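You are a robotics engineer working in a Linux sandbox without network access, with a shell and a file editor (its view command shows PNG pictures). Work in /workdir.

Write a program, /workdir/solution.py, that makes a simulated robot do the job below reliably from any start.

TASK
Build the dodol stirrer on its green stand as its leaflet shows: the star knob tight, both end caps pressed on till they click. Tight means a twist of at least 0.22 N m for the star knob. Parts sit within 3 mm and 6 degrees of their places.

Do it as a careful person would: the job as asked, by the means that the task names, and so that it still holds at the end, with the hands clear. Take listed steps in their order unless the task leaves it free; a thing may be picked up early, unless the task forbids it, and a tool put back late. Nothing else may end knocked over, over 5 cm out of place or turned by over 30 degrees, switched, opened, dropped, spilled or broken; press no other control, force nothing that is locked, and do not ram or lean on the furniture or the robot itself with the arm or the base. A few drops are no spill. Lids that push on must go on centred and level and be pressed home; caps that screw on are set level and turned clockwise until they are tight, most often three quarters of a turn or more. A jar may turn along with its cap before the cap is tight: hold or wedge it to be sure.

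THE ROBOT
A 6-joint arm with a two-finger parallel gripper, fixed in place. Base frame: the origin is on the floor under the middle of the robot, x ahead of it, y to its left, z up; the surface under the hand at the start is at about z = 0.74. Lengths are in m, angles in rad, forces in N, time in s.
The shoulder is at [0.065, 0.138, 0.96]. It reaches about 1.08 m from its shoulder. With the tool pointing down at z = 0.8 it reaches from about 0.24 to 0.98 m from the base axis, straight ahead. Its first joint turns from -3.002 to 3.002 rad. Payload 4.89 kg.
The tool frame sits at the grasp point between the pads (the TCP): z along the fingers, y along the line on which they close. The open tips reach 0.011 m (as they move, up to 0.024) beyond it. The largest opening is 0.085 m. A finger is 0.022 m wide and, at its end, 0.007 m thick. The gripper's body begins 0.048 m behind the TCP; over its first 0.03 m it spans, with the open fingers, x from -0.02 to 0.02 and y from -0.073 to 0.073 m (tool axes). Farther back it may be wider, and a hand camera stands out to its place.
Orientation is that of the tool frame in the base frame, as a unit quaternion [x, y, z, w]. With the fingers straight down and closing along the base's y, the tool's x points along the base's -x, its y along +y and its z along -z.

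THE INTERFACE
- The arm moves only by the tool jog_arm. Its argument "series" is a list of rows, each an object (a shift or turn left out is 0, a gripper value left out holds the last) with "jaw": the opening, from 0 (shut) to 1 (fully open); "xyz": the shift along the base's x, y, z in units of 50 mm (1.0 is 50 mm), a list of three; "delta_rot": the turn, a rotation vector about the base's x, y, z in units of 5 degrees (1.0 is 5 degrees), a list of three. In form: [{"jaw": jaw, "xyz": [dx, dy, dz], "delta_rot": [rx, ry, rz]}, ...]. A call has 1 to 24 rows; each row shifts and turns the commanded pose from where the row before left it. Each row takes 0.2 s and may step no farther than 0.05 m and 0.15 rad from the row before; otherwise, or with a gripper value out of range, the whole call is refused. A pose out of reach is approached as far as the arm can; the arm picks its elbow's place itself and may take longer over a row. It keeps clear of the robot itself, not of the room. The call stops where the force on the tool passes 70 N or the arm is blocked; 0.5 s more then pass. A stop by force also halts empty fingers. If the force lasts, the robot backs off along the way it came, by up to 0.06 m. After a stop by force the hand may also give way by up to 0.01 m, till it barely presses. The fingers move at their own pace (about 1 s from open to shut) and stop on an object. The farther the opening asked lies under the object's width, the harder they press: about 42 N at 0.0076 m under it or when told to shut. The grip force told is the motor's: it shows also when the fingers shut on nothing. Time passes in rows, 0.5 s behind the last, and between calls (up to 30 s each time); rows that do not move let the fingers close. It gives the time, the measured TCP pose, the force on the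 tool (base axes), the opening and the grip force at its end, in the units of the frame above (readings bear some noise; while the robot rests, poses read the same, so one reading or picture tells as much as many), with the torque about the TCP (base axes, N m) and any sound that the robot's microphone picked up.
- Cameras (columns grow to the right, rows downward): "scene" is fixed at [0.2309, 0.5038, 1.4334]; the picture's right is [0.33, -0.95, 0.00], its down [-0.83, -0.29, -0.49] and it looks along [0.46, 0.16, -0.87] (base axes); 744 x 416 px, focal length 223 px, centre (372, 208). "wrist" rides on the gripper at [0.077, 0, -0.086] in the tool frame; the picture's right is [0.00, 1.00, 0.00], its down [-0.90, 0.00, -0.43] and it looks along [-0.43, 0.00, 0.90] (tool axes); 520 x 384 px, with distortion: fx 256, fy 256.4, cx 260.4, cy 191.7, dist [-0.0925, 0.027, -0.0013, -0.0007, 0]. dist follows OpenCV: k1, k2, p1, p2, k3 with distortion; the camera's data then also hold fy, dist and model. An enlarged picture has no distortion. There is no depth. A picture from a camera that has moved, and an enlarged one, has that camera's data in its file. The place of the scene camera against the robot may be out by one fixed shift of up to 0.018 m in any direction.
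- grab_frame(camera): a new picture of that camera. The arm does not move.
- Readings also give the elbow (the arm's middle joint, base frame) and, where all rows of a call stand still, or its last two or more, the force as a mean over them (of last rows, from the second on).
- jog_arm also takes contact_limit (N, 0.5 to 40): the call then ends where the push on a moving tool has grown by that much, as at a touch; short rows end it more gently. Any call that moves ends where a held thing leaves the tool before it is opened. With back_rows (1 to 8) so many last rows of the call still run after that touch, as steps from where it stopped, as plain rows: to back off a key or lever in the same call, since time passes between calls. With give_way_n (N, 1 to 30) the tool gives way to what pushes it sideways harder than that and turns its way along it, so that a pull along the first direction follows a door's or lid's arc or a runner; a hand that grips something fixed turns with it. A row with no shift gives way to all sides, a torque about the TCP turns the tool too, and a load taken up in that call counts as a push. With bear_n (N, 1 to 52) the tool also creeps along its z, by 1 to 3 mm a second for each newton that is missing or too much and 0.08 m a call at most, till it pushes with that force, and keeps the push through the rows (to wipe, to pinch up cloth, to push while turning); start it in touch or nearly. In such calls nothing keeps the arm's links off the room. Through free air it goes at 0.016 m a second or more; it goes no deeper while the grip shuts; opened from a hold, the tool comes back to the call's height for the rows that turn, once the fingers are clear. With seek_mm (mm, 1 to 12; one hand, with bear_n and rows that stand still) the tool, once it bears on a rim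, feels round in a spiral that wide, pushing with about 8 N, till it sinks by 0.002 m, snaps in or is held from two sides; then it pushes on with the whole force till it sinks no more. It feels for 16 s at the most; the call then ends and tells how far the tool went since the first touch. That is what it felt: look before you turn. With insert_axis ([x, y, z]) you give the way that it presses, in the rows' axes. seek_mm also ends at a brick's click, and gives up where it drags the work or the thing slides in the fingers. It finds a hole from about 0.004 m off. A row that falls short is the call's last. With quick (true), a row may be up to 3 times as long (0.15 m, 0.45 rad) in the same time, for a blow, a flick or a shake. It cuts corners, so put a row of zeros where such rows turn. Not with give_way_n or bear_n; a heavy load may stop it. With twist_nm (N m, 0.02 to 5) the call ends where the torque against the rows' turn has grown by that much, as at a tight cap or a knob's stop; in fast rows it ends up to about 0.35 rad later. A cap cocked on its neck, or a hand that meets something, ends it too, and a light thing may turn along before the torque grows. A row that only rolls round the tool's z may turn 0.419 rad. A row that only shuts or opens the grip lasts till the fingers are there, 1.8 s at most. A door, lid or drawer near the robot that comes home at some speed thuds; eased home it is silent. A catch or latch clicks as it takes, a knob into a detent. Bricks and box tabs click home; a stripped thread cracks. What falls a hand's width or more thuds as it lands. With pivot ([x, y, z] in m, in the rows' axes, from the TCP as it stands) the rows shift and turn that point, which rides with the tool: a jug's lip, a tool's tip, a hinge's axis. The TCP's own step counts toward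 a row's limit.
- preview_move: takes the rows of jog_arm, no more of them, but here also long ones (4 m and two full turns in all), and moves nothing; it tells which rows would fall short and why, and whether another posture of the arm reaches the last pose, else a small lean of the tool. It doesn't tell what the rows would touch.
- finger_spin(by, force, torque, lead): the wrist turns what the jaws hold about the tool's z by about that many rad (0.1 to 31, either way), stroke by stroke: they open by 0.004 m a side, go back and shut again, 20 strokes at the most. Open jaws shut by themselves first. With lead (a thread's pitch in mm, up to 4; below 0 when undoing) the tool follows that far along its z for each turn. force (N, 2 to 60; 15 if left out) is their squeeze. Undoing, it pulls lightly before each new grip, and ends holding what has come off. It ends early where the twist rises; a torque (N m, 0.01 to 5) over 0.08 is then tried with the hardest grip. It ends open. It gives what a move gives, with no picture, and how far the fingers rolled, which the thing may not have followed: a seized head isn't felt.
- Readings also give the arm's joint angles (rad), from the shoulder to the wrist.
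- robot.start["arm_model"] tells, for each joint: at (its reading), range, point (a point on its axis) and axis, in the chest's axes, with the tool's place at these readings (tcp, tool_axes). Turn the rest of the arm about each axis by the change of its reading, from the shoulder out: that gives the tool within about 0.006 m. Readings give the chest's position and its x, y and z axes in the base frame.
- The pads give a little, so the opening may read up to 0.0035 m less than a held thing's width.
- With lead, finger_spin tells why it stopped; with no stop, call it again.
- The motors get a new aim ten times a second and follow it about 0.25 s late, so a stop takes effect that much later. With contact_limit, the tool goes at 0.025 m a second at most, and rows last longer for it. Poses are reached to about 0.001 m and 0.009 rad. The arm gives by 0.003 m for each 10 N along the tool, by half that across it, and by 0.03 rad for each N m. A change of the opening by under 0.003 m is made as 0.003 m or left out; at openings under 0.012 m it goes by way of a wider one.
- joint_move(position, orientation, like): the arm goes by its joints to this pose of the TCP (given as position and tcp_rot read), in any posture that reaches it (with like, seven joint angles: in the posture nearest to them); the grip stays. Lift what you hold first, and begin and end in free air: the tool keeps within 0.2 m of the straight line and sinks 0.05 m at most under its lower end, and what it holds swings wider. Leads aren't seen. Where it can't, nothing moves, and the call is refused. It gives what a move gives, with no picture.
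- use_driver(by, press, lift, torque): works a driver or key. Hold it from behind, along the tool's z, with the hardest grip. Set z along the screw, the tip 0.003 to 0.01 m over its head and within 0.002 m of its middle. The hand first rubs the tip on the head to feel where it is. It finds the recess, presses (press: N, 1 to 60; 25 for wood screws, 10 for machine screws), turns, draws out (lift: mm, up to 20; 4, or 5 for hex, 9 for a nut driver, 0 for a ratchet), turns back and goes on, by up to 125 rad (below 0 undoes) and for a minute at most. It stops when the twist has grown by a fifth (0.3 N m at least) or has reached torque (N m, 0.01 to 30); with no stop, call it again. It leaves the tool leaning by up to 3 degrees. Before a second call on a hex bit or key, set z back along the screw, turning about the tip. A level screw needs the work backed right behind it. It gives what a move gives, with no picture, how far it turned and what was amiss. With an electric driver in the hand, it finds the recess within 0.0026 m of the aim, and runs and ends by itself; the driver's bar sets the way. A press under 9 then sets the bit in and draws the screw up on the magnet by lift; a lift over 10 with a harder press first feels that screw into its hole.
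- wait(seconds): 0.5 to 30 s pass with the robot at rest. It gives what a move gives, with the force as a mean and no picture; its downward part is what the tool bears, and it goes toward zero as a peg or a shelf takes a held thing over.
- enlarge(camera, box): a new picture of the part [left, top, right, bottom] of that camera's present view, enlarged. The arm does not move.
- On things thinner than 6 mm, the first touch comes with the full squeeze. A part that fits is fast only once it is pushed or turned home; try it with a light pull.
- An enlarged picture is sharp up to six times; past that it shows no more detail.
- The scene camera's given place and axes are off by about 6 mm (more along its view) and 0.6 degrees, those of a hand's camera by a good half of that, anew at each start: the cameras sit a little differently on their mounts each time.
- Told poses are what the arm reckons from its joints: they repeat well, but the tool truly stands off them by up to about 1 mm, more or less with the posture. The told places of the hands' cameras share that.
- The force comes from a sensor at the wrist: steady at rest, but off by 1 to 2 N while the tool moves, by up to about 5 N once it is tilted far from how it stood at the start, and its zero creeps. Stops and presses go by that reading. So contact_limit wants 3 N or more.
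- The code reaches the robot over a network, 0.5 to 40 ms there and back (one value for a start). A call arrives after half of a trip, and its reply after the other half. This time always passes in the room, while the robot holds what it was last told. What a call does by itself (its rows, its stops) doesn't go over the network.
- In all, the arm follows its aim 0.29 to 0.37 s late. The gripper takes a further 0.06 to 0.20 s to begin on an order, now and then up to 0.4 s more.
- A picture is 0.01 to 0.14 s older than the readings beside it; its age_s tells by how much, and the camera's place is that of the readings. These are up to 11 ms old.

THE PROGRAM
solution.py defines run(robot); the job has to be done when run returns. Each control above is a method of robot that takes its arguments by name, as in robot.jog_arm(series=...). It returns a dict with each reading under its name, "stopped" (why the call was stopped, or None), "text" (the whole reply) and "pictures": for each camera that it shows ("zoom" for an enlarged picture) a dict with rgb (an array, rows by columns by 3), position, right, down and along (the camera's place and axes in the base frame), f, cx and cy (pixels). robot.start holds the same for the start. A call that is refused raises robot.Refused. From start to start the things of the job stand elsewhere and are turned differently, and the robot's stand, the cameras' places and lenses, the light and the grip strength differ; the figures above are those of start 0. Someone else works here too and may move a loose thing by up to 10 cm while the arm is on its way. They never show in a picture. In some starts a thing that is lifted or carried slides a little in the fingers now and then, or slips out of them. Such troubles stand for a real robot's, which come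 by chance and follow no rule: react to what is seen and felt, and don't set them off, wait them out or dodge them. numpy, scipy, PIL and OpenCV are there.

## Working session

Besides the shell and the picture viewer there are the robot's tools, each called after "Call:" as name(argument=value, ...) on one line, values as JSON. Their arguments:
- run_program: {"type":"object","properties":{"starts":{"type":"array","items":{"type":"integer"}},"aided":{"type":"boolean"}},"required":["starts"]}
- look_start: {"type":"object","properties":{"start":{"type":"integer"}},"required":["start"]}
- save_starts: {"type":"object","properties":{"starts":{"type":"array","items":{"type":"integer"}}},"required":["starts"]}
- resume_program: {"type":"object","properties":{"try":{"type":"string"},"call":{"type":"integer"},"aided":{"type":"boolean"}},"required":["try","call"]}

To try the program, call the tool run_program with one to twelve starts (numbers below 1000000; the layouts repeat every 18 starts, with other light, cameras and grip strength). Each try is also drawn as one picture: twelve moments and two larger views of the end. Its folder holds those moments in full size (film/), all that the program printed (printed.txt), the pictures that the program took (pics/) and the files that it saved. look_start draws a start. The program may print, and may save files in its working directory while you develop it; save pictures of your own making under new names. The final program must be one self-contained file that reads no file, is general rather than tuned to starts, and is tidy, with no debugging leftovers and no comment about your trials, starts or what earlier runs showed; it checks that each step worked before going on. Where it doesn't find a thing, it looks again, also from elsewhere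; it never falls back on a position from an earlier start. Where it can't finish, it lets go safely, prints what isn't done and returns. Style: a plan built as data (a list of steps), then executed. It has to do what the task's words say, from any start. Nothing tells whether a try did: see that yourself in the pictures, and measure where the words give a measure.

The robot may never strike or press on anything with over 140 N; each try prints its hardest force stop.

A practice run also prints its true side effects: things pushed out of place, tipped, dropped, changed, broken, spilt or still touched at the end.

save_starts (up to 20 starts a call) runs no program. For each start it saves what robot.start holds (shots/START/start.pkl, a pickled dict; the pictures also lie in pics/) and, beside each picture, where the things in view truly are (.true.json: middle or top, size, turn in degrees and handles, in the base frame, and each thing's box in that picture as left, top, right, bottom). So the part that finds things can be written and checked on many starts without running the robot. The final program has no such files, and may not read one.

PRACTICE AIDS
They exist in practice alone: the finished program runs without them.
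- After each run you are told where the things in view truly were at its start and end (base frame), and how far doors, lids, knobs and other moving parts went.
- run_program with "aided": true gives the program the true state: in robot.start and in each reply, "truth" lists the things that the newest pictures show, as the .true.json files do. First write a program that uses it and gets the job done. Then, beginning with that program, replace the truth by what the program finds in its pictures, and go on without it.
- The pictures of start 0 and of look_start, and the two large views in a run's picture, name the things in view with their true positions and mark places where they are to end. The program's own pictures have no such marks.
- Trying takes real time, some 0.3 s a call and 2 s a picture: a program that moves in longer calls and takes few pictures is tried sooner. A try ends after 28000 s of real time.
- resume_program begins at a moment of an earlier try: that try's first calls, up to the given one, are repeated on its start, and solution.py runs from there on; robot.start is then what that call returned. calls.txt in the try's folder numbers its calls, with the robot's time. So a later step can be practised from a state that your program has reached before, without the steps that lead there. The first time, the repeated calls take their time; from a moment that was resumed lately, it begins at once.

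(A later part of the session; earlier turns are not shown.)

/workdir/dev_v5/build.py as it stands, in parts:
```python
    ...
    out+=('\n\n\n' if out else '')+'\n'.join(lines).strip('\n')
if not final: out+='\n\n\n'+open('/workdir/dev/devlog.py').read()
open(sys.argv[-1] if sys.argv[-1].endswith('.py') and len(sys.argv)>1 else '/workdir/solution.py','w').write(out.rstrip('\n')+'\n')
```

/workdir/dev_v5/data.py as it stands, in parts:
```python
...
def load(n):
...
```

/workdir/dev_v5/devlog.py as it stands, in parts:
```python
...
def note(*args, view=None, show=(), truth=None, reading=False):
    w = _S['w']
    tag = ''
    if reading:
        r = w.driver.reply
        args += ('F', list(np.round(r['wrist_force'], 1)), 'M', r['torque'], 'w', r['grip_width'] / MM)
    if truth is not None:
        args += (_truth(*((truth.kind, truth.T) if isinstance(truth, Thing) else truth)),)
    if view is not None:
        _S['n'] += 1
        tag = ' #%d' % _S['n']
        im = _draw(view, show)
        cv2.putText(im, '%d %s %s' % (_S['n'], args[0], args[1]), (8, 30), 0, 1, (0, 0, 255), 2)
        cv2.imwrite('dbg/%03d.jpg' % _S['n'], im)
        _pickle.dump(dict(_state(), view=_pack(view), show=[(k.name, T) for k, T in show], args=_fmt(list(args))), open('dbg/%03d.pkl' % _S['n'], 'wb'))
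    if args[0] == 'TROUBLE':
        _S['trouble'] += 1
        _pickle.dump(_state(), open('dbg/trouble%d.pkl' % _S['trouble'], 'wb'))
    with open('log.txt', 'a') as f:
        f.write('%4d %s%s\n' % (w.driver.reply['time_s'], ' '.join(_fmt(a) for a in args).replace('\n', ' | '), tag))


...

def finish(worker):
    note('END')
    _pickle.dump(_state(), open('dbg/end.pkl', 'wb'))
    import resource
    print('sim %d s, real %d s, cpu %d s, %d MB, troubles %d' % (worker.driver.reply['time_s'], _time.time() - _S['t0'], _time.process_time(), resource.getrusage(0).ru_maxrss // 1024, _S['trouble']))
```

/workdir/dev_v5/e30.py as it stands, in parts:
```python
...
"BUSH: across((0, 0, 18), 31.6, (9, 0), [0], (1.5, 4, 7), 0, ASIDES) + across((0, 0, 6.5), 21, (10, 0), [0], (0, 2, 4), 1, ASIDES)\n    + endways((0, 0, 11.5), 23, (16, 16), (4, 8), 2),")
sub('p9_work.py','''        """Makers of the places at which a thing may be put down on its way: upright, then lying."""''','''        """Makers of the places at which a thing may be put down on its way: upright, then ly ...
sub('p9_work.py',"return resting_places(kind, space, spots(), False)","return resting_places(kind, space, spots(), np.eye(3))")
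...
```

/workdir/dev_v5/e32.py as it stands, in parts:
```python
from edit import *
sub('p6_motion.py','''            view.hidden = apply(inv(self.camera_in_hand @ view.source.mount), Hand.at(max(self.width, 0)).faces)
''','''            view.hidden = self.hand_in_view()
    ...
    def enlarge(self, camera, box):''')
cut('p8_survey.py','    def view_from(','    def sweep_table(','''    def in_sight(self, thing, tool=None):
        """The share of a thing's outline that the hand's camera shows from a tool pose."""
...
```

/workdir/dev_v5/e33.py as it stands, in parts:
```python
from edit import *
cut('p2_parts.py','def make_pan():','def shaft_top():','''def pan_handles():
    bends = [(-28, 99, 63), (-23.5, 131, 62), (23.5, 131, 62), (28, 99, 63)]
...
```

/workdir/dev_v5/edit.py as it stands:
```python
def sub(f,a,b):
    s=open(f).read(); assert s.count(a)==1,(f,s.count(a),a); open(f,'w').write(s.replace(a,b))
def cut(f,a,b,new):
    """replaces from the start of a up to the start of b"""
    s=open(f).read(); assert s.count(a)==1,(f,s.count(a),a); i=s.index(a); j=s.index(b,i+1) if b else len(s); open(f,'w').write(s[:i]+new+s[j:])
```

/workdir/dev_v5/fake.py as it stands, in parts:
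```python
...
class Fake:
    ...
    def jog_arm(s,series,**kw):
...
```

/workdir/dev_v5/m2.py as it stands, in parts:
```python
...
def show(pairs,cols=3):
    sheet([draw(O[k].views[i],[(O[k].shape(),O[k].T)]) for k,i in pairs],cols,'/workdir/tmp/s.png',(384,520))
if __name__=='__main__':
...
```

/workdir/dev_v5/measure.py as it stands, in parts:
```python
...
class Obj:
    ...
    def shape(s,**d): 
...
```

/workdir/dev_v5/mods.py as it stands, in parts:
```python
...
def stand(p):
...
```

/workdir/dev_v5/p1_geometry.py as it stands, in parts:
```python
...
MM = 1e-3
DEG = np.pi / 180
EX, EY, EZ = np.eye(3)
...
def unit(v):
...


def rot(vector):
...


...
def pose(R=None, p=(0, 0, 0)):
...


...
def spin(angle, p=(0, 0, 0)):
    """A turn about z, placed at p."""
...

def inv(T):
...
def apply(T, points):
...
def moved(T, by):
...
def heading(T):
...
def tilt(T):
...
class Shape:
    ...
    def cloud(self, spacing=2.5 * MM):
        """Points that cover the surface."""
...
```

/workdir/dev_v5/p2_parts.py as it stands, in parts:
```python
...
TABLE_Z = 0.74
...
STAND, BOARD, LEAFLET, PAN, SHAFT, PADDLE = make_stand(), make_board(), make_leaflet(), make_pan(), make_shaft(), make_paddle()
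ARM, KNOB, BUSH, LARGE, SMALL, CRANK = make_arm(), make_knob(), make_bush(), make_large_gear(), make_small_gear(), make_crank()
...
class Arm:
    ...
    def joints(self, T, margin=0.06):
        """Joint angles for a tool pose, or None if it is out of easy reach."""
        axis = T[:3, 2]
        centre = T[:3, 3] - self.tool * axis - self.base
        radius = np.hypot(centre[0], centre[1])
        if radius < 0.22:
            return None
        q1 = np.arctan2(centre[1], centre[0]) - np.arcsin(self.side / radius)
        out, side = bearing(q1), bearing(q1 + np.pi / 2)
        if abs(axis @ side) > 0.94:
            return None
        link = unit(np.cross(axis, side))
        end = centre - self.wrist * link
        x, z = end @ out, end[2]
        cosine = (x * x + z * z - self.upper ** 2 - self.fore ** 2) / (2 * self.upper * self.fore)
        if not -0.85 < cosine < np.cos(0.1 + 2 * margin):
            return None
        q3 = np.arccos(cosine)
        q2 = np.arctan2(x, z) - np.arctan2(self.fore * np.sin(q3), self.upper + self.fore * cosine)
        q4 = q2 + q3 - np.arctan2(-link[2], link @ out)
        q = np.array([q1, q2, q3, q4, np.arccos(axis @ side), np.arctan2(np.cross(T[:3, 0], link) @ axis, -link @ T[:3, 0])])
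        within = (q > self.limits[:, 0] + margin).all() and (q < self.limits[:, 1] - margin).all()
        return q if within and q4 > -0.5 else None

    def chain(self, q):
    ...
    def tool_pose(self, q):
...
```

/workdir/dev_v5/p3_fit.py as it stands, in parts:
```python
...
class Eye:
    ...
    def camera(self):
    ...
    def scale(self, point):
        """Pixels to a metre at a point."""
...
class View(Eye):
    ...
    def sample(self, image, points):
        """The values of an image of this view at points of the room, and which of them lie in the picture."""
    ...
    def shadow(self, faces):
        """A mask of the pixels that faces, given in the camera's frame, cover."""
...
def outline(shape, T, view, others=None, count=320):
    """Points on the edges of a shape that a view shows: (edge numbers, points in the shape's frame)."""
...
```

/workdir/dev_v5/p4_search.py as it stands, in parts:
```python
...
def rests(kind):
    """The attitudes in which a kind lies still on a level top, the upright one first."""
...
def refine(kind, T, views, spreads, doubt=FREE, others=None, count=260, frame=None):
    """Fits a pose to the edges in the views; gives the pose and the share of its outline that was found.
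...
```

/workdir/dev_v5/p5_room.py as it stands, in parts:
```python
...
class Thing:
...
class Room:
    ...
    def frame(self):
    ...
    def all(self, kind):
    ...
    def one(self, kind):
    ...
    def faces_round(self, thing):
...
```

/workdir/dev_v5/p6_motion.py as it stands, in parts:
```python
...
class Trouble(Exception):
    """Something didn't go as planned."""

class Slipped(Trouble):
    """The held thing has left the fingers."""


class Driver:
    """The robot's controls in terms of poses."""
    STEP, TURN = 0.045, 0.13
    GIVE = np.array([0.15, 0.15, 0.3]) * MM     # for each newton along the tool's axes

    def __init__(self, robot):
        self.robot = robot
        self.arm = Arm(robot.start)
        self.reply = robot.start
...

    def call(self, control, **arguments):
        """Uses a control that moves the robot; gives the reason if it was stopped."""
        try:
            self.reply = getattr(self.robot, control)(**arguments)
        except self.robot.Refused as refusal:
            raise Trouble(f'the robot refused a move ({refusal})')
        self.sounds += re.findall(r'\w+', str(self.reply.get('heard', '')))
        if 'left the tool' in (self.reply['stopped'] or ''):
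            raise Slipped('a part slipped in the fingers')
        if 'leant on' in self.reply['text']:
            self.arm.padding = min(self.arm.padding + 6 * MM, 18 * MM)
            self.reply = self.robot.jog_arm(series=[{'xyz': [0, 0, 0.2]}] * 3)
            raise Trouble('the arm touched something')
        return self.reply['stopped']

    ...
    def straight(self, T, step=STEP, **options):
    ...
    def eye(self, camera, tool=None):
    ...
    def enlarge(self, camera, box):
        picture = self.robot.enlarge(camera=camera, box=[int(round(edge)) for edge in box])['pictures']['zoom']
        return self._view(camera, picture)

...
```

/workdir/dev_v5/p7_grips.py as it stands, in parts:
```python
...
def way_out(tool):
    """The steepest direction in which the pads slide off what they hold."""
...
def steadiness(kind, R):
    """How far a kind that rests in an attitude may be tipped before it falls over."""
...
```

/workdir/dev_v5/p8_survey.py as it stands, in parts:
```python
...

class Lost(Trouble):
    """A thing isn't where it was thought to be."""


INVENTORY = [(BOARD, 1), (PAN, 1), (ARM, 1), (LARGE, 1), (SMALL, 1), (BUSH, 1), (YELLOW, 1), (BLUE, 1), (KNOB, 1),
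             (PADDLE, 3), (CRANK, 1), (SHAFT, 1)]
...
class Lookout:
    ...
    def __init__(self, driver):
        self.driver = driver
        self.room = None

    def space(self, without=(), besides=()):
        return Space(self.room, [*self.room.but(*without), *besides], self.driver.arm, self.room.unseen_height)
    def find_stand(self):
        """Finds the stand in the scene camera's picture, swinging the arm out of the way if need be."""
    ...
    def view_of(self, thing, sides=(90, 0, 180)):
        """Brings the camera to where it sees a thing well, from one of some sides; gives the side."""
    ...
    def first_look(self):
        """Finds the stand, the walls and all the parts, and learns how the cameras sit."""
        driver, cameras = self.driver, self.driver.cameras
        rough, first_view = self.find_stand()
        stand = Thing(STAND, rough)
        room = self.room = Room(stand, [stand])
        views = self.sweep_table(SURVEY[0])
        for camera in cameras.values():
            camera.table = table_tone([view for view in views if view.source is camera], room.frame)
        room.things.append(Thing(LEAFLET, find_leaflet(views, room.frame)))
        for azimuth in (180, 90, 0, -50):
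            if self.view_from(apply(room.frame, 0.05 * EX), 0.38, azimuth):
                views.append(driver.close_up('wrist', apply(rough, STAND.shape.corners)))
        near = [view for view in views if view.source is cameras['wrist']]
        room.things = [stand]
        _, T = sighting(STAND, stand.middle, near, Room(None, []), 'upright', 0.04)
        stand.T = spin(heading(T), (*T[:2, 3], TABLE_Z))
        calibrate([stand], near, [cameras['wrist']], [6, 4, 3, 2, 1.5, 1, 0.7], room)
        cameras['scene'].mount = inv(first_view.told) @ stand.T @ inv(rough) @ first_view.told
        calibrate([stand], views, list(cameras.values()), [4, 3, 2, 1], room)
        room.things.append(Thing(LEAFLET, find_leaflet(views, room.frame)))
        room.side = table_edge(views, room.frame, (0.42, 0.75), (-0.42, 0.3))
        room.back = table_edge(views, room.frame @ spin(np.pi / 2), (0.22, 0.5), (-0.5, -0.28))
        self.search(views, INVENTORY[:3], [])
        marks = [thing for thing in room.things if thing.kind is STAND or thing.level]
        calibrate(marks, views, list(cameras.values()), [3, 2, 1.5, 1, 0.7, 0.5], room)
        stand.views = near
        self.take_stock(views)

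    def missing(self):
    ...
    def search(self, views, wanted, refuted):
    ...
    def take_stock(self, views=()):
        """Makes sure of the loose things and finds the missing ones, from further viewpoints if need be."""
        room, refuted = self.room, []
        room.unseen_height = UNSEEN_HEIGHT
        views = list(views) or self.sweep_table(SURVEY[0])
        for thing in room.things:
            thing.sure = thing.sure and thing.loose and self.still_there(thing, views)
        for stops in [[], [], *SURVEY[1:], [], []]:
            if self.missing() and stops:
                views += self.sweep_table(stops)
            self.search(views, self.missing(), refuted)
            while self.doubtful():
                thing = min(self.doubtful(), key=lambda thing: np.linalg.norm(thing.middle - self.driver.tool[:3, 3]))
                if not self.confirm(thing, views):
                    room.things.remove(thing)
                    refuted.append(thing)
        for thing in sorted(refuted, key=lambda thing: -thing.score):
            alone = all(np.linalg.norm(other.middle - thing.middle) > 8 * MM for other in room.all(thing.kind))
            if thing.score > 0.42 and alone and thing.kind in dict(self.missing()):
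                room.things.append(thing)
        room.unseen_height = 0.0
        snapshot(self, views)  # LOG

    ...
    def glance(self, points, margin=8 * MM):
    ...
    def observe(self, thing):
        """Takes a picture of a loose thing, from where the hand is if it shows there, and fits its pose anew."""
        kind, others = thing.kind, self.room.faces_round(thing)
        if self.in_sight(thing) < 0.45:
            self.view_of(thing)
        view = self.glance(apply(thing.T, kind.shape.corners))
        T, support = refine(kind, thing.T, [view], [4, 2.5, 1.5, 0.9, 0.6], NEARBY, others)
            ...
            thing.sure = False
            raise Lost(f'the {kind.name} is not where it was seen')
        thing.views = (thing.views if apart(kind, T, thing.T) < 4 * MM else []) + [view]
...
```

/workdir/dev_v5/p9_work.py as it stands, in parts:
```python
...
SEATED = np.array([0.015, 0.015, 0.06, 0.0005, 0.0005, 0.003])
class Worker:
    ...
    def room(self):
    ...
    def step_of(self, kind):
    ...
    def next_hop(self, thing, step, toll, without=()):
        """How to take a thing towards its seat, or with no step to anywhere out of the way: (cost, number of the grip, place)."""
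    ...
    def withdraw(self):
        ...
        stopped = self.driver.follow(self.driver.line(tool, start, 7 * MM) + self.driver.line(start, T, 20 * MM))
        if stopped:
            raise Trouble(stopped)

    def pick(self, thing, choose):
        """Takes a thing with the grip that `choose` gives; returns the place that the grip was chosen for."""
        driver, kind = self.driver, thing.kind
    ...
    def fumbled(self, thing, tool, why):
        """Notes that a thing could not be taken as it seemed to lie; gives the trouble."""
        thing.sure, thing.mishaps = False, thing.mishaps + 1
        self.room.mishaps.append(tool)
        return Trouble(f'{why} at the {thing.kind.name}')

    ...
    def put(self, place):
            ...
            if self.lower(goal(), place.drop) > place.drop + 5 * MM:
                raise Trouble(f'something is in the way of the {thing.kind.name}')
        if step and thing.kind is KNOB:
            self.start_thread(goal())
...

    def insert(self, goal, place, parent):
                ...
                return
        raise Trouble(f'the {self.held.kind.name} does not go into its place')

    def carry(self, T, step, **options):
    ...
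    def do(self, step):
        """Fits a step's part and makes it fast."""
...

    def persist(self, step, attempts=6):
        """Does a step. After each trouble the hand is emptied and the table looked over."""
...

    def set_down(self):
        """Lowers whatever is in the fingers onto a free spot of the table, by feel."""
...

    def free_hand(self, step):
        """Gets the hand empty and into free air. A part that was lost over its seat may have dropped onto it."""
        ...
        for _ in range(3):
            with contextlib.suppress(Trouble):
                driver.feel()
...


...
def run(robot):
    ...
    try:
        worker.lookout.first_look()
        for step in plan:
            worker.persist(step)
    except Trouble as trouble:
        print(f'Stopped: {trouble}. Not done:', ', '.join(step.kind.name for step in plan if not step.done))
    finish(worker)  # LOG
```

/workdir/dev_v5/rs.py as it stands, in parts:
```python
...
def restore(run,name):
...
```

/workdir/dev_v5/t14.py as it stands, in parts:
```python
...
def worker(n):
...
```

```bash
cd /workdir/dev; python - <<'EOF'
from edit import *
sub('p2_parts.py',"""        return q if within and q4 > -0.5 else None
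""","""        return q if within and q4 > -0.5 and self.off_forearm(T, q) else None

    def off_forearm(self, T, q):
        \"\"\"Whether the gripper's body and its camera keep off the forearm.\"\"\"
        _, elbow, end, *_ = self.chain(q)
        points, way = apply(T, np.array([-0.07 * EZ, -0.12 * EZ, (0.081, 0, -0.099)])) - elbow, end - elbow
        feet = np.clip(points @ way / self.fore ** 2, 0, 1.03)[:, None] * way
        return (np.linalg.norm(points - feet, axis=1) > [0.11, 0.11, 0.068]).all()
""")
sub('p9_work.py',"""        if stopped:
            driver.straight(moved(driver.tool, (1.2 * MM if short < 3 * MM else rise) * way_out(tool)))
            if short >= 3 * MM:
                raise self.fumbled(thing, tool, 'the fingers met something')
""","""        if short > 3 * MM:
            raise self.fumbled(thing, tool, 'the fingers did not get down')
        if stopped:
            driver.straight(moved(driver.tool, 1.2 * MM * way_out(tool)))
""")
sub('p9_work.py',"""                raise Trouble(f'something is in the way of the {thing.kind.name}')
""","""                raise self.fumbled(thing, goal() @ inv(self.grip), 'something was in the way')
""")
sub('p9_work.py',"""        raise Trouble(f'the {self.held.kind.name} does not go into its place')
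""","""        raise self.fumbled(self.held, goal() @ inv(self.grip), 'the opening was missed')
""")
sub('p9_work.py',"Notes that a thing could not be taken as it seemed to lie; gives the trouble.","Notes a tool pose at which taking or leaving a thing has failed; gives the trouble.")
sub('p9_work.py',"f'{why} at the {thing.kind.name}'","f'{why} ({thing.kind.name})'")
sub('p8_survey.py',"""        room, refuted = self.room, []
        room.unseen_height""","""        room, known, refuted = self.room, list(self.room.things), []
        room.unseen_height""")
sub('p8_survey.py',"            self.search(views, self.missing(), refuted)","            self.search(views, self.missing(), [thing for thing in refuted if thing not in known])")
EOF
cat > t34.py <<'EOF'
from rs import *
w=restore('016_start47','end'); arm=w.driver.arm
for q in ([1.587,0.84,1.658,2.452,2.784,-1.511],[1.38, 0.63, 1.85, 2.05, 2.6, -0.87],[1.63, 0.8, 1.53, 1.94, 2.42, -1.07]):
    q=np.array(q);T=arm.tool_pose(q);_, elbow, end, *_ = arm.chain(q)
    points, way = apply(T, np.array([-0.07 * EZ, -0.12 * EZ, (0.081, 0, -0.099)])) - elbow, end - elbow
    print(np.linalg.norm(points-np.clip(points @ way / arm.fore ** 2, 0, 1.03)[:, None] * way,axis=1).round(3),arm.joints(T))
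EOF
python t34.py; (python t14.py 18 19 20 21 22 23 24 25 > /tmp/a.txt 2>&1 &  python t14.py 26 28 30 32 34 35 > /tmp/b.txt 2>&1; wait); cat /tmp/a.txt /tmp/b.txt | sed -E 's/\| (pae 0\.[89]\(16,0\)|pae 1\.[012]\(16,0\))/| P/g; s/\| [a-z]{3} [01]\.[0-9]\([0-9]+,[07]\) //g'
```

```text
[0.109 0.1   0.099] None
[0.123 0.11  0.045] None
[0.141 0.125 0.066] None
0 ~stb 0.6(39,7) | ~pae 4.0(50,59) | ~pae 7.5(16,90) | P | ~pae 5.5(50,59) | P | ~pae 6.1(50,45) | P | ~brh 5.1(31,67) | smr 1.2(24,15) | yep 2.5(18,22) | blp 3.5(18,15) 12 s
1 pan 0.4(10,0) | ~pae 8.7(50,82) | ~pae 7.6(50,59) | P | ~pae 6.6(50,45) | P | ~pae 11.6(16,90) | ~pae 7.5(50,59) | P | crk 6.4(20,0) | yep 2.0(18,15) | blp 2.4(18,22) 10 s
2 ~stb 0.2(39,0) | ~blp 0.3(18,0) | ~crk 0.6(26,0) | ~pae 6.0(50,45) | ~pae 9.1(16,90) | pat 1.6(12,15) | P | ~pae 4.8(16,37) | P | ~pae 11.6(16,90) | ~pae 7.6(50,59) | P | lar 2.2(26,7) 10 s
3 ~stb 0.1(39,0) | ~pae 0.6(16,0) | ~yep 0.8(18,0) | P | ~pae 5.9(50,67) | P | ~pae 10.8(16,90) | ~pae 7.5(50,59) | P | brh 3.1(31,15) 6 s
4 ~pae 3.2(50,59) | ~pae 4.1(50,45) | P | P | P | ~stb 3.2(39,7) | crk 3.1(26,15) | yep 2.4(18,22) 6 s
5 ~stb 0.2(39,0) | ~pae 5.8(50,59) | P | ~pae 5.4(50,15) | P | ~pae 9.3(50,82) | ~pae 7.7(50,59) | P 6 s
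6 ~stb 0.2(39,0) | ~pae 7.5(50,119) | ~pae 8.7(50,82) | ~pae 7.8(50,45) | P | ~pae 5.9(50,45) | P | ~pae 5.9(50,52) | P | yep 2.1(18,15) | blp 2.4(18,22) 9 s
7 ~gem 0.6(44,0) | ~pae 6.7(50,82) | ~yep 3.2(18,52) | ~pae 6.0(50,45) | P | ~pae 9.1(50,82) | ~pae 7.9(50,37) | P | ~pae 11.3(16,90) | pae 3.6(16,22) | ~stb 2.7(39,22) 15 s
8 ~blp 5.5(18,97) | ~pae 4.4(50,59) | P | ~pae 11.6(16,90) | ~pae 7.7(50,59) | P | ~pae 11.5(16,90) | pae 3.4(16,22) | crk 6.3(20,7) | blp 5.1(18,29) 16 s
10 ~yep 0.3(18,0) | ~pae 4.6(50,67) | ~pat 5.8(12,59) | P | ~pae 8.5(50,82) | ~pae 7.6(50,59) | P | ~pae 11.8(42,105) | ~pae 7.5(50,59) | P 11 s
12 ~pae 6.6(42,89) | ~pae 4.0(50,59) | ~blp 1.9(18,15) | P | ~pae 5.5(50,59) | P | ~pae 10.9(16,90) | ~pae 7.5(50,59) | P | gem 5.0(44,0) | brh 2.4(31,15) | ~yep 9.2(18,89) | yep 7.1(18,45) 11 s
14 ~stb 0.2(39,0) | ~blp 1.4(18,15) | ~pae 6.9(42,89) | ~pae 7.6(16,90) | pat 2.2(12,15) | ~pae 5.7(50,59) | P | ~pae 5.7(50,59) | P | ~pae 8.7(50,89) | ~pae 7.7(50,59) | P 12 s
16 ~stb 0.2(39,0) | ~yep 1.4(18,15) | ~pae 6.9(42,89) | ~pae 5.7(50,59) | P | ~pae 11.8(16,90) | ~pae 7.9(50,59) | P | ~pae 11.8(16,90) | ~pae 7.7(50,59) | P | smr 1.5(24,22) | crk 4.4(26,0) | blp 2.4(18,22) 19 s
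17 ~smr 0.5(14,0) | pat 2.9(12,29) | ~pae 5.7(50,59) | P | ~pae 10.9(16,90) | ~pae 7.8(50,59) | P | ~pae 10.7(16,90) | pae 3.7(16,22) | ~stb 3.8(39,37) | ~blp 5.9(18,52) 10 s
```

```bash
cd /workdir/dev; cat > t35.py <<'EOF'
from rs import *
import re,ast
for d in sorted(glob.glob('/workdir/runs/01[2-6]_*')):
    run=d.split('/')[-1]; k=0; shut=None
    lines=open(d+'/log.txt').read().splitlines()
    for i,l in enumerate(lines):
        p=l.split()
        if p[1]=='shut': shut=int(p[0])
        if p[1]=='pick': pick=l
        if p[1]=='TROUBLE':
            k+=1
            if 'slip' in l:
                D=pickle.load(open(f'{d}/dbg/trouble{k}.pkl','rb')); st=D['things'][0][1]; F=inv(spin(heading(st),(*st[:2,3],TABLE_Z)))
                name=re.match(r' *\d+ pick ([a-z ]+) ',pick)[1]
                nxt=[m for m in lines[i:] if ' pick '+name in m][:1]
                held=[t for t in D['things'] if t[4]]
                print(run,name,'dt',int(p[0])-shut,'hand',(apply(F,np.array(D['reply']['position']))/MM).round(),re.search(r'w [\d.]+ slant [\d.]+',pick)[0],'| next',nxt[0][:60] if nxt else None)
EOF
python t35.py | sed 's/  */ /g'; cat t22.py
```

```text
012_start56 large gear dt 5 hand [238. -84. 237.] w 26.9 slant 7.5 | next 763 pick large gear 0.78 w 26.9 slant 0.0 to <0.3 1.7 128.0
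012_start56 small gear dt 2 hand [297. -13. 113.] w 24.0 slant 0.0 | next None
013_start18 star knob dt 4 hand [ -76. -209. 79.] w 39.0 slant 7.5 | next 133 pick star knob 0.14 w 39.0 slant 0.0 to <-90.0 -227.0 0
013_start18 paddle shaft dt 3 hand [263. 106. 296.] w 12.0 slant 7.5 | next None
013_start30 paddle dt 14 hand [-246. -131. 39.] w 16.0 slant 90.0 | next 388 pick paddle 5.2 w 50.0 slant 60.0 to <260.0 28.7 10.0 h
013_start32 brass bush dt 4 hand [ 373. -296. 310.] w 31.6 slant 0.0 | next None
013_start34 yellow end cap dt 2 hand [104. 38. 102.] w 18.0 slant 15.0 | next 152 pick yellow end cap 1.6 w 18.0 slant 15.0 to <-249.0 -2
013_start34 small gear dt 5 hand [200. -12. 228.] w 24.0 slant 22.5 | next 954 pick small gear 0.71 w 24.0 slant 0.0 to <60.8 1.0 130.
014_start18 pan dt 115 hand [16. 6. 95.] w 10.0 slant 0.0 | next 595 pick pan 0.25 w 10.0 slant 0.0 to <-0.0 -0.0 10.0 h0.0 
014_start26 pan dt 2 hand [ -0. 1. 123.] w 10.0 slant 0.0 | next 449 pick pan 0.3 w 10.0 slant 0.0 to <-0.0 -0.0 10.0 h0.0 t
014_start30 pan dt 2 hand [ -0. -0. 124.] w 10.0 slant 0.0 | next 485 pick pan 0.22 w 10.0 slant 0.0 to <-0.0 0.0 10.0 h0.0 t
015_start18 paddle dt 2 hand [ 23. -30. 99.] w 50.0 slant 60.0 | next 159 pick paddle 3.7 w 50.0 slant 60.0 to <260.1 30.1 10.0 h
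015_start26 paddle dt 2 hand [-336. -273. 86.] w 50.0 slant 60.0 | next 309 pick paddle 12.0 w 16.0 slant 90.0 to <58.2 -188.0 2.4 
015_start26 brass bush dt 2 hand [ 192. -202. 98.] w 31.6 slant 0.0 | next 777 pick brass bush 8.9 w 31.6 slant 127.5 to <-54.6 -232.0
015_start30 paddle dt 7 hand [-249. -125. 171.] w 16.0 slant 90.0 | next 402 pick paddle 5.5 w 50.0 slant 60.0 to <260.5 27.8 10.0 h
015_start30 small gear dt 3 hand [ 378. -244. 146.] w 24.0 slant 0.0 | next 838 pick small gear 5.0 w 24.0 slant 67.5 to <-114.0 -221.0
015_start30 small gear dt 8 hand [-172. -315. 324.] w 24.0 slant 67.5 | next 882 pick small gear 7.2 w 24.0 slant 105.0 to <-141.2 -213.
015_start32 paddle dt 6 hand [343. 19. 130.] w 50.0 slant 60.0 | next 440 pick paddle 5.8 w 50.0 slant 60.0 to <284.2 76.5 10.0 h
016_start45 brass bush dt 2 hand [520. -47. 96.] w 31.6 slant 22.5 | next 768 pick brass bush 3.2 w 31.6 slant 22.5 to <-1.2 -0.1 105
016_start46 paddle shaft dt 11 hand [-260. -176. 140.] w 12.0 slant 60.0 | next 280 pick paddle shaft 2.7 w 12.0 slant 30.0 to <0.4 -0.3 15
016_start46 paddle dt 4 hand [101. 55. 175.] w 16.0 slant 0.0 | next 434 pick paddle 10.9 w 16.0 slant 90.0 to <-193.2 -131.0 2.
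016_start47 pan dt 2 hand [-301. -60. 93.] w 10.0 slant 7.5 | next 195 pick pan 0.49 w 10.0 slant 7.5 to <0.0 0.0 10.0 h0.0 t0
"""planner coverage for dropped parts: every rest, some places"""
from rs import *
import sys
rng=np.random.default_rng(int(sys.argv[1]))
base=restore('013_start35','end')
def setup(kind):
    w=restore('013_start35','end')
    k=[i for i,s in enumerate(w.plan) if s.kind is kind][-1]
    for s in w.plan[k:]:
        if s.thing in w.room.things: w.room.things.remove(s.thing)
        s.thing=None
    return w,w.plan[k]
for name in sys.argv[2:] or [k.name for k in (SHAFT,PADDLE,ARM,KNOB,BUSH,LARGE,SMALL,CRANK,YELLOW)]:
  kind=KINDS[name]
  for R in rests(kind):
    if steadiness(kind,R)<2.5*DEG: continue
    res=[]; t0=time.time()
    for trial in range(3):
        w,step=setup(kind); sp=w.lookout.space()
        while True:
            p=apply(w.room.frame,(rng.uniform(-0.2,0.5),rng.uniform(-0.3,0.2),0)); turn=spin(rng.uniform(0,7))[:3,:3]@R
            T=pose(turn,p-turn@kind.shape.middle); pts=apply(T,kind.shape.cloud()); g=sp.ground(pts)
            if np.ptp(g)<1e-4 and g[0]<TABLE_Z+0.0105: break
        T[2,3]+=g[0]-apply(T,kind.shape.corners)[:,2].min(); th=Thing(kind,T); w.room.things.append(th); path='(%d,%d)'%tuple((inv(w.room.frame)@T)[:2,3]*1000)
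        for hops in range(5):
            c,n,pl=w.next_hop(th,step,2+2*hops)
            if n is None: path+=' FAIL'; break
            if pl.step: path+=' goal'; break
            path+=' %.0f:t%.0f'%(c,tilt(pl.T)/DEG); th.T=pl.T
        res.append(path)
    print(name,'t%.0f'%(tilt(pose(R))/DEG),' | '.join(res),'%.0fs'%((time.time()-t0)/3),flush=True)
```

```bash
cd /workdir/dev; cat > t36.py <<'EOF'
"""planner coverage for parts dropped into the pan"""
from rs import *
import sys
from scipy.spatial import cKDTree
rng=np.random.default_rng(int(sys.argv[1]))
def setup(k):
    w=restore('016_start61','end')
    for s in w.plan[k:]:
        if s.thing in w.room.things: w.room.things.remove(s.thing)
        s.thing=None
    return w,w.plan[k]
def drop(w,kind):
    tree=cKDTree(np.concatenate([apply(t.T,t.kind.shape.cloud(2*MM)) for t in w.room.things if t.fitted]))
    Rs=[R for R in rests(kind) if steadiness(kind,R)>4*DEG]
    for _ in range(3000):
        R=Rs[rng.integers(len(Rs))]
        p=apply(w.room.frame,(*rng.uniform(-0.075,0.075,2),0)); turn=spin(rng.uniform(0,7))[:3,:3]@R
        T=pose(turn,p-turn@kind.shape.middle); T[2,3]+=TABLE_Z+0.015-apply(T,kind.shape.corners)[:,2].min()
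        pts=apply(T,kind.shape.cloud(3*MM)); r=np.linalg.norm((pts-w.room.frame[:3,3])[:,:2],axis=1)
        if (r<0.076+0.37*(pts[:,2]-TABLE_Z-0.015)).all() and tree.query(pts[pts[:,2]>TABLE_Z+0.019])[0].min()>2.5*MM and r.min()>0.011: return T
if __name__=='__main__':
  for k in map(int,sys.argv[2:]):
    res=[]
    for trial in range(8):
        w,step=setup(k); kind=step.kind; T=drop(w,kind)
        if T is None: res.append('nofit'); break
        th=Thing(kind,T); w.room.things.append(th); m=apply(inv(w.room.frame),th.middle); path='(r%d a%d t%d)'%(np.hypot(*m[:2])*1000,np.arctan2(m[1],m[0])/DEG,tilt(T)/DEG)
        c,n,pl=w.next_hop(th,step,2)
        res.append(path+(' FAIL' if n is None else ' %.0f'%c))
    print(k,kind.name,' '.join(res),flush=True)
EOF
(python t36.py 1 2 3 4 6 7 > /tmp/a.txt 2>&1 & python t36.py 1 9 10 11 12 > /tmp/b.txt 2>&1; wait); cat /tmp/a.txt /tmp/b.txt
```

```text
2 paddle (r51 a57 t84) FAIL (r52 a75 t84) FAIL (r58 a-53 t180) 18 (r46 a-45 t180) FAIL (r41 a-64 t180) 20 (r49 a-153 t84) 11 (r42 a-39 t180) FAIL (r55 a-168 t84) 14
3 paddle (r50 a-56 t180) 20 (r49 a-141 t180) FAIL (r56 a-56 t180) 18 (r51 a48 t180) 20 (r45 a-158 t180) FAIL (r55 a-173 t180) 18 (r43 a-145 t180) FAIL (r40 a-173 t83) FAIL
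4 paddle (r46 a161 t84) FAIL (r61 a54 t180) 18 (r54 a-54 t180) FAIL (r62 a76 t180) 22 (r44 a-69 t180) 20 (r49 a-174 t180) FAIL (r48 a-65 t84) FAIL (r49 a161 t180) FAIL
6 star knob (r50 a59 t180) FAIL (r39 a169 t180) FAIL (r49 a34 t180) FAIL (r34 a158 t61) FAIL (r35 a-59 t180) FAIL (r46 a157 t89) FAIL (r55 a176 t89) FAIL (r47 a-84 t0) FAIL
7 brass bush (r40 a160 t89) FAIL (r46 a53 t0) FAIL (r48 a149 t89) FAIL (r57 a-143 t0) FAIL (r36 a-37 t180) FAIL (r60 a-94 t0) FAIL (r41 a-72 t64) FAIL (r51 a-80 t180) FAIL
9 small gear (r45 a65 t0) FAIL (r64 a-45 t180) 13 (r46 a-81 t102) FAIL (r52 a75 t103) FAIL (r58 a41 t180) FAIL (r58 a-53 t180) 13 (r62 a166 t180) 11 (r60 a-72 t180) 12
10 crank (r61 a-164 t88) FAIL (r50 a-56 t89) FAIL (r51 a-29 t89) FAIL (r51 a48 t89) FAIL (r62 a-67 t89) 8 (r45 a-158 t89) 10 (r60 a-75 t89) 8 (r58 a95 t89) FAIL
11 yellow end cap (r51 a59 t0) FAIL (r63 a15 t180) FAIL (r25 a152 t0) FAIL (r33 a-52 t180) FAIL (r45 a-174 t0) FAIL (r60 a80 t180) FAIL (r28 a73 t89) FAIL (r53 a66 t89) FAIL
12 blue end cap (r58 a64 t89) FAIL (r60 a-24 t89) FAIL (r62 a61 t180) FAIL (r62 a172 t0) FAIL (r26 a-158 t89) FAIL (r27 a-168 t0) FAIL (r63 a-159 t180) FAIL (r66 a59 t0) FAIL
```

```bash
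cd /workdir/dev; cat > t37.py <<'EOF'
from rs import *
import os
ims=[]
for d in sorted(glob.glob('/workdir/runs/01[256]_*')):
    f=sorted(glob.glob(d+'/dbg/stock*.pkl'))
    if not f: continue
    w=restore(os.path.basename(d),os.path.basename(f[0])[:-4]); lf=w.room.one(LEAFLET)
    high=rot([-29.5*DEG,0,0])@EZ
    u,v=np.meshgrid(np.linspace(-0.212,0.212,424),np.linspace(0.304,0,304))
    P=apply(lf.T,u[...,None]*EX+v[...,None]*high-0.001*np.cross(high,EX))
    best=None
    for view in w.views:
        im,ins=view.sample(view.rgb,P)
        hid=view.sample(view.shadow(view.hidden),P)[0]>0
        n=lf.T[:3,:3]@np.cross(EX,high); s=(ins&~hid).mean()**3*view.scale(lf.middle)*abs(n@unit(view.camera[:3,3]-lf.middle))
        if best is None or s>best[0]: best=(s,im)
    im=best[1][:,:,::-1].copy(); cv2.putText(im,d[-7:],(250,20),0,0.6,(0,0,255),2); ims.append((best[0],im))
ims=[im for s,im in sorted(ims,key=lambda e:-e[0])[:12]]
cv2.imwrite('/workdir/tmp/s.png',np.vstack([np.hstack(ims[k:k+4]) for k in (0,4,8)]))
EOF
python t37.py
```

```text
(no output)
```

View /workdir/tmp/s.png

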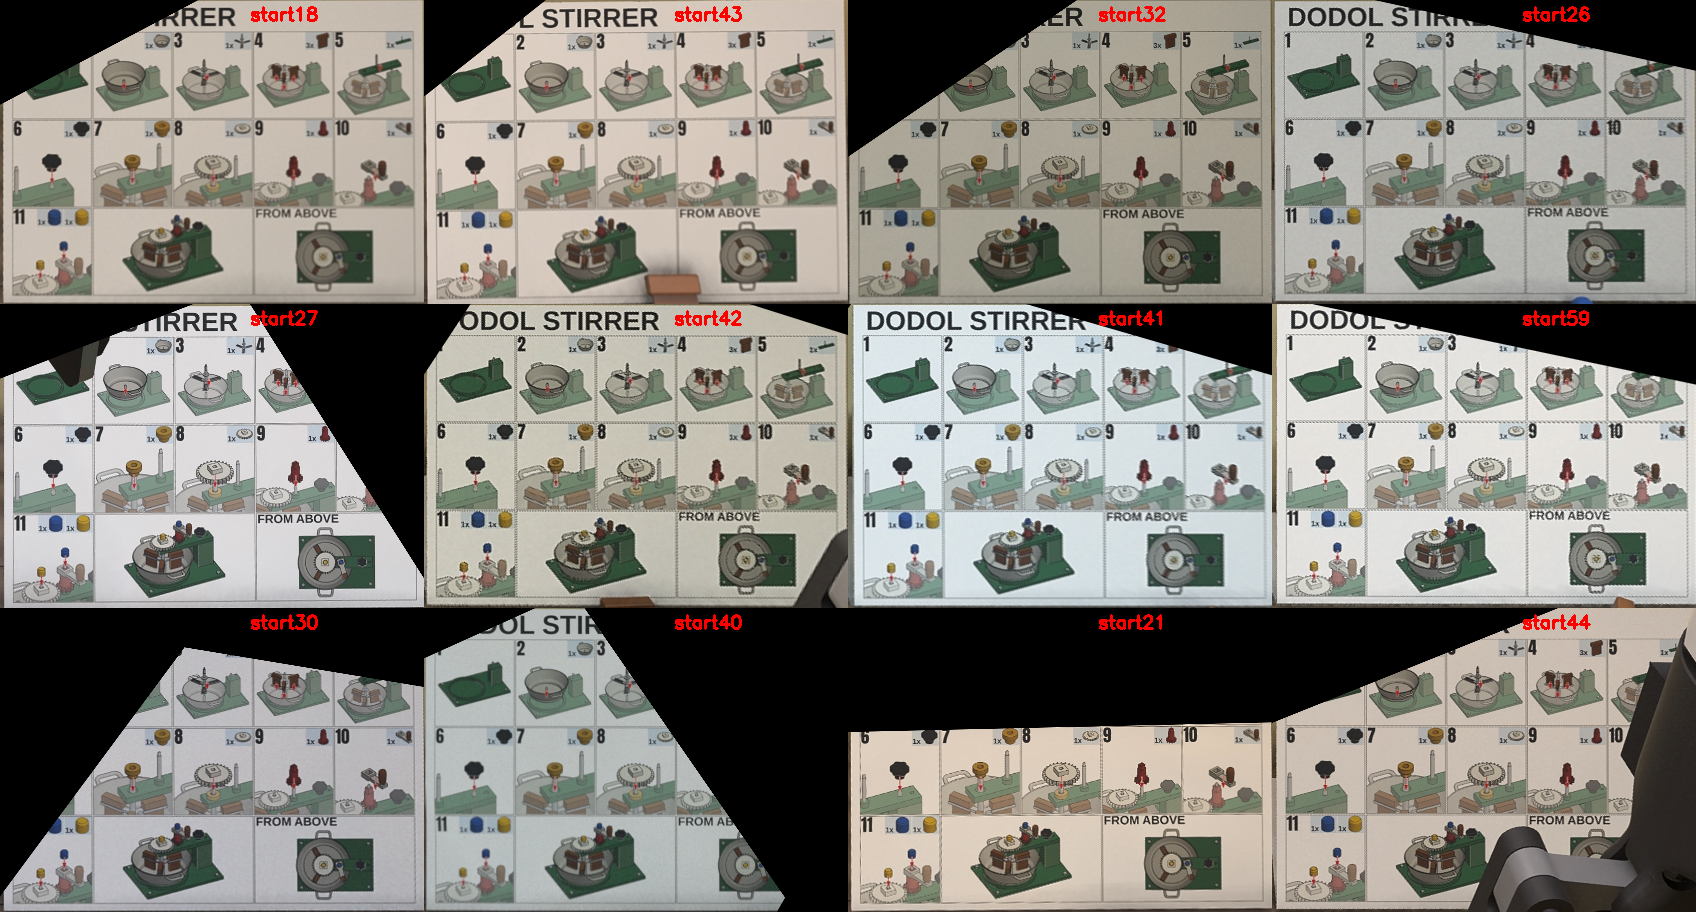

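```bash
cd /workdir/dev; python - <<'EOF'
from edit import *
import re
cut('p6_motion.py','class Slipped(Trouble):','class Driver:','''# A picture that shows nothing of what is looked for can also end a fit with one of Python's own errors.
TROUBLES = (Trouble, ArithmeticError, LookupError, TypeError, ValueError, RuntimeError, cv2.error)


''')
cut('p8_survey.py','class Lost(Trouble):','INVENTORY = ','')
for f in ('p6_motion.py','p8_survey.py','p9_work.py'):
    s=open(f).read(); s=s.replace('raise Slipped(','raise Trouble(').replace('raise Lost(','raise Trouble(').replace('contextlib.suppress(Trouble)','contextlib.suppress(*TROUBLES)'); open(f,'w').write(s)
cut('p6_motion.py','    def call(self, control, **arguments):',"        self.sounds += ",'''    def ask(self, control, **arguments):
        try:
            return getattr(self.robot, control)(**arguments)
        except self.robot.Refused as refusal:
            raise Trouble(f'the robot refused a call ({refusal})')

    def call(self, control, **arguments):
        """Uses a control that moves the robot; gives the reason if it was stopped."""
        self.reply = self.ask(control, **arguments)
''')
sub('p6_motion.py',"self.reply = self.robot.jog_arm(series=[{'xyz': [0, 0, 0.2]}] * 3)","self.reply = self.ask('jog_arm', series=[{'xyz': [0, 0, 0.2]}] * 3)")
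sub('p6_motion.py',"self.robot.enlarge(camera=camera, box=","self.ask('enlarge', camera=camera, box=")
sub('p8_survey.py',"""        self.room = None
""","""        self.room = None
        self.ready = False
""")
sub('p8_survey.py',"""        rough, first_view = self.find_stand()
""","""        for camera in cameras.values():
            camera.mount = np.eye(4)
        rough, first_view = self.find_stand()
""")
sub('p8_survey.py',"""        stand.views = near
""","""        stand.views, self.ready = near, True
""")
cut('p9_work.py',"    def persist(self, step, attempts=6):","    def set_down(self):",'''    def persist(self, step, attempts=8):
        """Does a step. After each trouble the hand is emptied and the table looked over."""
        for attempt in range(1, attempts + 1):
            try:
                if not self.lookout.ready:
                    self.lookout.first_look()
                elif attempt > 1:
                    self.lookout.take_stock()
                return self.do(step)
            except TROUBLES as trouble:
                note('TROUBLE', step.kind.name, repr(trouble), '' if isinstance(trouble, Trouble) else __import__('traceback').format_exc())  # LOG
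                if self.lookout.ready:
                    self.free_hand(step)
                if attempt == attempts:
                    raise

    def inspect(self):
        """Draws the hand back and looks the stirrer over; a part that should show in its place and doesn't is not done."""
        self.lookout.view_of(self.step_of(LARGE).thing)
        view = self.lookout.glance(np.concatenate([apply(step.thing.T, step.kind.shape.corners) for step in self.plan]))
        for step in self.plan:
            others = self.room.faces_round(step.thing)
            if len(outline(step.kind.shape, step.thing.T, view, others)[0]) > 35:
                step.done = refine(step.kind, step.thing.T, [view], [2.5, 1.5, 0.9], SEATED, others)[1] > 0.3
                note('inspect', step.kind.name, refine(step.kind, step.thing.T, [view], [2.5, 1.5, 0.9], SEATED, others)[1])  # LOG
        note('final', 'view', view=view, show=[(step.kind, step.thing.T) for step in self.plan])  # LOG

''')
cut('p9_work.py',"    try:\n        worker.lookout.first_look()","    finish(worker)",'''    try:
        for step in plan:
            worker.persist(step)
        worker.inspect()
    except TROUBLES as trouble:
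        print(f'Stopped: {trouble}.')
    left = [step.kind.name for step in plan if not step.done]
    print('Not done: ' + ', '.join(left) if left else 'The stirrer is built.')
''')
sub('devlog.py',"    if args[0] == 'TROUBLE':\n","    if args[0] == 'TROUBLE' and w.room is not None:\n")
EOF
cat build.py; cat p1_geometry.py
```

```text
"""python build.py [final] : joins the parts into solution.py"""
import sys
final='final' in sys.argv
out=''
for f in 'p1_geometry p2_parts p3_fit p4_search p5_room p5b_find p6_motion p7_grips p8_survey p9_work'.split():
    lines=[l for l in open(f'/workdir/dev/{f}.py').read().split('\n') if not l.endswith('# DEV') and not (final and l.endswith('# LOG'))]
    out+=('\n\n\n' if out else '')+'\n'.join(lines).strip('\n')
if not final: out+='\n\n\n'+open('/workdir/dev/devlog.py').read()
open(sys.argv[-1] if sys.argv[-1].endswith('.py') and len(sys.argv)>1 else '/workdir/solution.py','w').write(out.rstrip('\n')+'\n')
"""Builds the dodol stirrer on its green stand, following the leaflet."""
import contextlib
import dataclasses
import functools
import itertools
import re

import cv2
import numpy as np
from scipy.spatial import ConvexHull
from scipy.spatial.transform import Rotation

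MM = 1e-3
DEG = np.pi / 180
EX, EY, EZ = np.eye(3)


# ---------------------------------------------------------------- rigid motions

def unit(v):
    v = np.asarray(v, float)
    return v / (np.linalg.norm(v, axis=-1, keepdims=True) + 1e-12)


def rot(vector):
    return Rotation.from_rotvec(np.array(vector, float)).as_matrix()


def rotvec(R):
    return Rotation.from_matrix(R[:3, :3]).as_rotvec()


def pose(R=None, p=(0, 0, 0)):
    T = np.eye(4)
    if R is not None:
        T[:3, :3] = R
    T[:3, 3] = p
    return T


def shift(x=0.0, y=0.0, z=0.0):
    return pose(None, (x, y, z))


def spin(angle, p=(0, 0, 0)):
    """A turn about z, placed at p."""
    c, s = np.cos(angle), np.sin(angle)
    return pose(np.array([[c, -s, 0], [s, c, 0], [0, 0, 1]]), p)


def inv(T):
    return pose(T[:3, :3].T, -T[:3, :3].T @ T[:3, 3])


def apply(T, points):
    return np.asarray(points) @ T[:3, :3].T + T[:3, 3]


def moved(T, by):
    return pose(T[:3, :3], T[:3, 3] + by)


def turned(T, vector, about):
    """T turned by a rotation vector about a point."""
    R = rot(vector)
    return pose(R, about - R @ about) @ T


def between(A, B, s):
    turn = rotvec(B[:3, :3] @ A[:3, :3].T)
    return pose(rot(s * turn) @ A[:3, :3], (1 - s) * A[:3, 3] + s * B[:3, 3])


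def heading(T):
    return np.arctan2(T[1, 0] - T[0, 1], T[0, 0] + T[1, 1])


def tilt(T):
    return np.arccos(np.clip(T[2, 2], -1, 1))


def wrap(angle, period=2 * np.pi):
    return (angle + period / 2) % period - period / 2


def angle_between(A, B):
    return np.linalg.norm(rotvec(B[:3, :3] @ A[:3, :3].T))


def swing(a, b):
    """The shortest rotation vector that takes direction a to direction b."""
    axis = np.cross(a, b)
    sine = np.linalg.norm(axis)
    return unit(axis if sine > 1e-7 else np.cross(a, np.eye(3)[np.argmin(np.abs(a))])) * np.arctan2(sine, np.dot(a, b))


def bearing(angle):
    return np.array([np.cos(angle), np.sin(angle), 0.0])


def sphere(count):
    """Directions spread evenly."""
    k = np.arange(count) + 0.5
    z = 1 - 2 * k / count
    return np.c_[np.sqrt(1 - z * z) * np.cos(2.39996 * k), np.sqrt(1 - z * z) * np.sin(2.39996 * k), z]


# ---------------------------------------------------------------- solids (sizes in mm)

def circle(r, n=24):
    a = 2 * np.pi * np.arange(n) / n
    return r * np.c_[np.cos(a), np.sin(a)]


def rectangle(x, y):
    return np.array([[1, -1], [1, 1], [-1, 1], [-1, -1]]) * [x / 2, y / 2]


class Solid:
    """A skin through rings (outline, z), given from the underside round the outside to the top."""

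    def __init__(self, rings, at=None, seen=True, crease=28 * DEG):
        grid = MM * np.array([np.c_[ring, np.full(len(ring), z)] for ring, z in rings])
        if at is not None:
            grid = apply(pose(at[:3, :3], at[:3, 3] * MM), grid)
        a, b = grid[:-1], np.roll(grid[:-1], -1, 1)
        d, c = grid[1:], np.roll(grid[1:], -1, 1)
        normal = unit(1e6 * np.cross(c - a, d - b))
        faces = np.concatenate([np.stack([a, b, c], 2), np.stack([a, c, d], 2)]).reshape(-1, 3, 3)
        area = np.linalg.norm(np.cross(faces[:, 1] - faces[:, 0], faces[:, 2] - faces[:, 0]), axis=1)
        self.faces = faces[area > 1e-12]
        edges = [np.stack([a, d, np.roll(normal, 1, 1), normal], 2).reshape(-1, 4, 3),
                 np.stack([a[1:], b[1:], normal[:-1], normal[1:]], 2).reshape(-1, 4, 3)]
        if np.allclose(grid[0], grid[-1]):
            edges.append(np.stack([a[0], b[0], normal[-1], normal[0]], 1))
        edges = np.concatenate(edges)
        bend = np.einsum('ij,ij->i', edges[:, 2], edges[:, 3])
        keep = (bend < 0.99995) & (np.linalg.norm(edges[:, 1] - edges[:, 0], axis=1) > 1e-6) & seen
        self.edges, self.creased = edges[keep], bend[keep] < np.cos(crease)


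def loft(rings, **options):
    """A closed solid through the rings."""
    first, last = rings[0], rings[-1]
    return Solid([(0 * first[0], first[1]), *rings, (0 * last[0], last[1])], **options)


def prism(outline, z0, z1, **options):
    return loft([(outline, z0), (outline, z1)], **options)


def lathe(profile, n=24, **options):
    return Solid([(circle(r, n), z) for r, z in profile], **options)


def tube(inner, outer, z0, z1, **options):
    return Solid([(inner, z0), (outer, z0), (outer, z1), (inner, z1), (inner, z0)], **options)


def block(x, y, z0, z1, radius=0.0, **options):
    """A box, with its edges rounded by the radius."""
    if not radius:
        return prism(rectangle(x, y), z0, z1, **options)
    corners = np.repeat(rectangle(x - 2 * radius, y - 2 * radius), 3, axis=0)
    angles = np.repeat(np.arange(4) - 1, 3) * np.pi / 2 + np.tile(np.arange(3), 4) * np.pi / 4
    out = radius * np.c_[np.cos(angles), np.sin(angles)]
    cut = 0.293 * radius
    return loft([(corners + 0.02 * out, z0), (corners + 0.707 * out, z0 + cut), (corners + out, z0 + radius),
                 (corners + out, z1 - radius), (corners + 0.707 * out, z1 - cut), (corners + 0.02 * out, z1)],
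                crease=40 * DEG, **options)


def rod(start, end, r, **options):
    way = np.subtract(end, start)
    at = pose(rot(swing(EZ, unit(way))), start)
    return lathe([(0, 0), (r, 0), (r, np.linalg.norm(way)), (0, np.linalg.norm(way))], 12, at=at,
                 crease=np.pi, **options)


def mouth(outline, z, at=None):
    """The rim of a hole in a face that looks up: an edge to be seen, with no body."""
    rim = Solid([(1.01 * outline, z), (outline, z), (outline, z - 0.01)], at=at)
    rim.faces = rim.faces[:0]
    flat = np.linalg.norm(rim.edges[:, 1] - rim.edges[:, 0], axis=1) > 2e-5
    rim.edges, rim.creased = rim.edges[flat], rim.creased[flat]
    rim.edges[:, 3] = rim.edges[:, 2]
    return rim


class Shape:
    """Solids joined to one body: faces that hide things, edges to be seen and points to keep clear of."""

    def __init__(self, *solids, centred=False):
        self.faces = np.concatenate([s.faces for s in solids])
        self.edges = np.concatenate([s.edges for s in solids])
        self.creased = np.concatenate([s.creased for s in solids])
        self.corners = np.unique(self.faces.reshape(-1, 3).round(6), axis=0)
        low, high = self.corners.min(0), self.corners.max(0)
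        self.middle = (low + high) / 2 * (EZ if centred else 1)
        self.radius = np.linalg.norm(self.corners - self.middle, axis=1).max()
        self._clouds = {}

    def scatter(self, count):
        """Points spread over the surface by area."""
        a, b, c = self.faces.transpose(1, 0, 2)
        area = np.cumsum(np.linalg.norm(np.cross(b - a, c - a), axis=1))
        k = np.searchsorted(area, (np.arange(count) + 0.5) / count * area[-1])
        shares = np.random.default_rng(0).dirichlet([1.5] * 3, count)
        return np.einsum('ij,ijk->ik', shares, self.faces[k])

    def cloud(self, spacing=2.5 * MM):
        """Points that cover the surface."""
        if spacing not in self._clouds:
            points = []
            for a, b, c in self.faces:
                n = int(max(np.linalg.norm(b - a), np.linalg.norm(c - a), np.linalg.norm(c - b)) / (0.7 * spacing)) + 1
                i, j = np.triu_indices(n + 1)
                points.append(a + np.outer(i / n, b - a) + np.outer(1 - j / n, c - a))
            points = np.concatenate(points)
            points = points[np.argsort(-np.linalg.norm(points - self.middle, axis=1))]
            _, first = np.unique(np.floor(points / spacing).astype(int), axis=0, return_index=True)
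            self._clouds[spacing] = points[first]
        return self._clouds[spacing]
```

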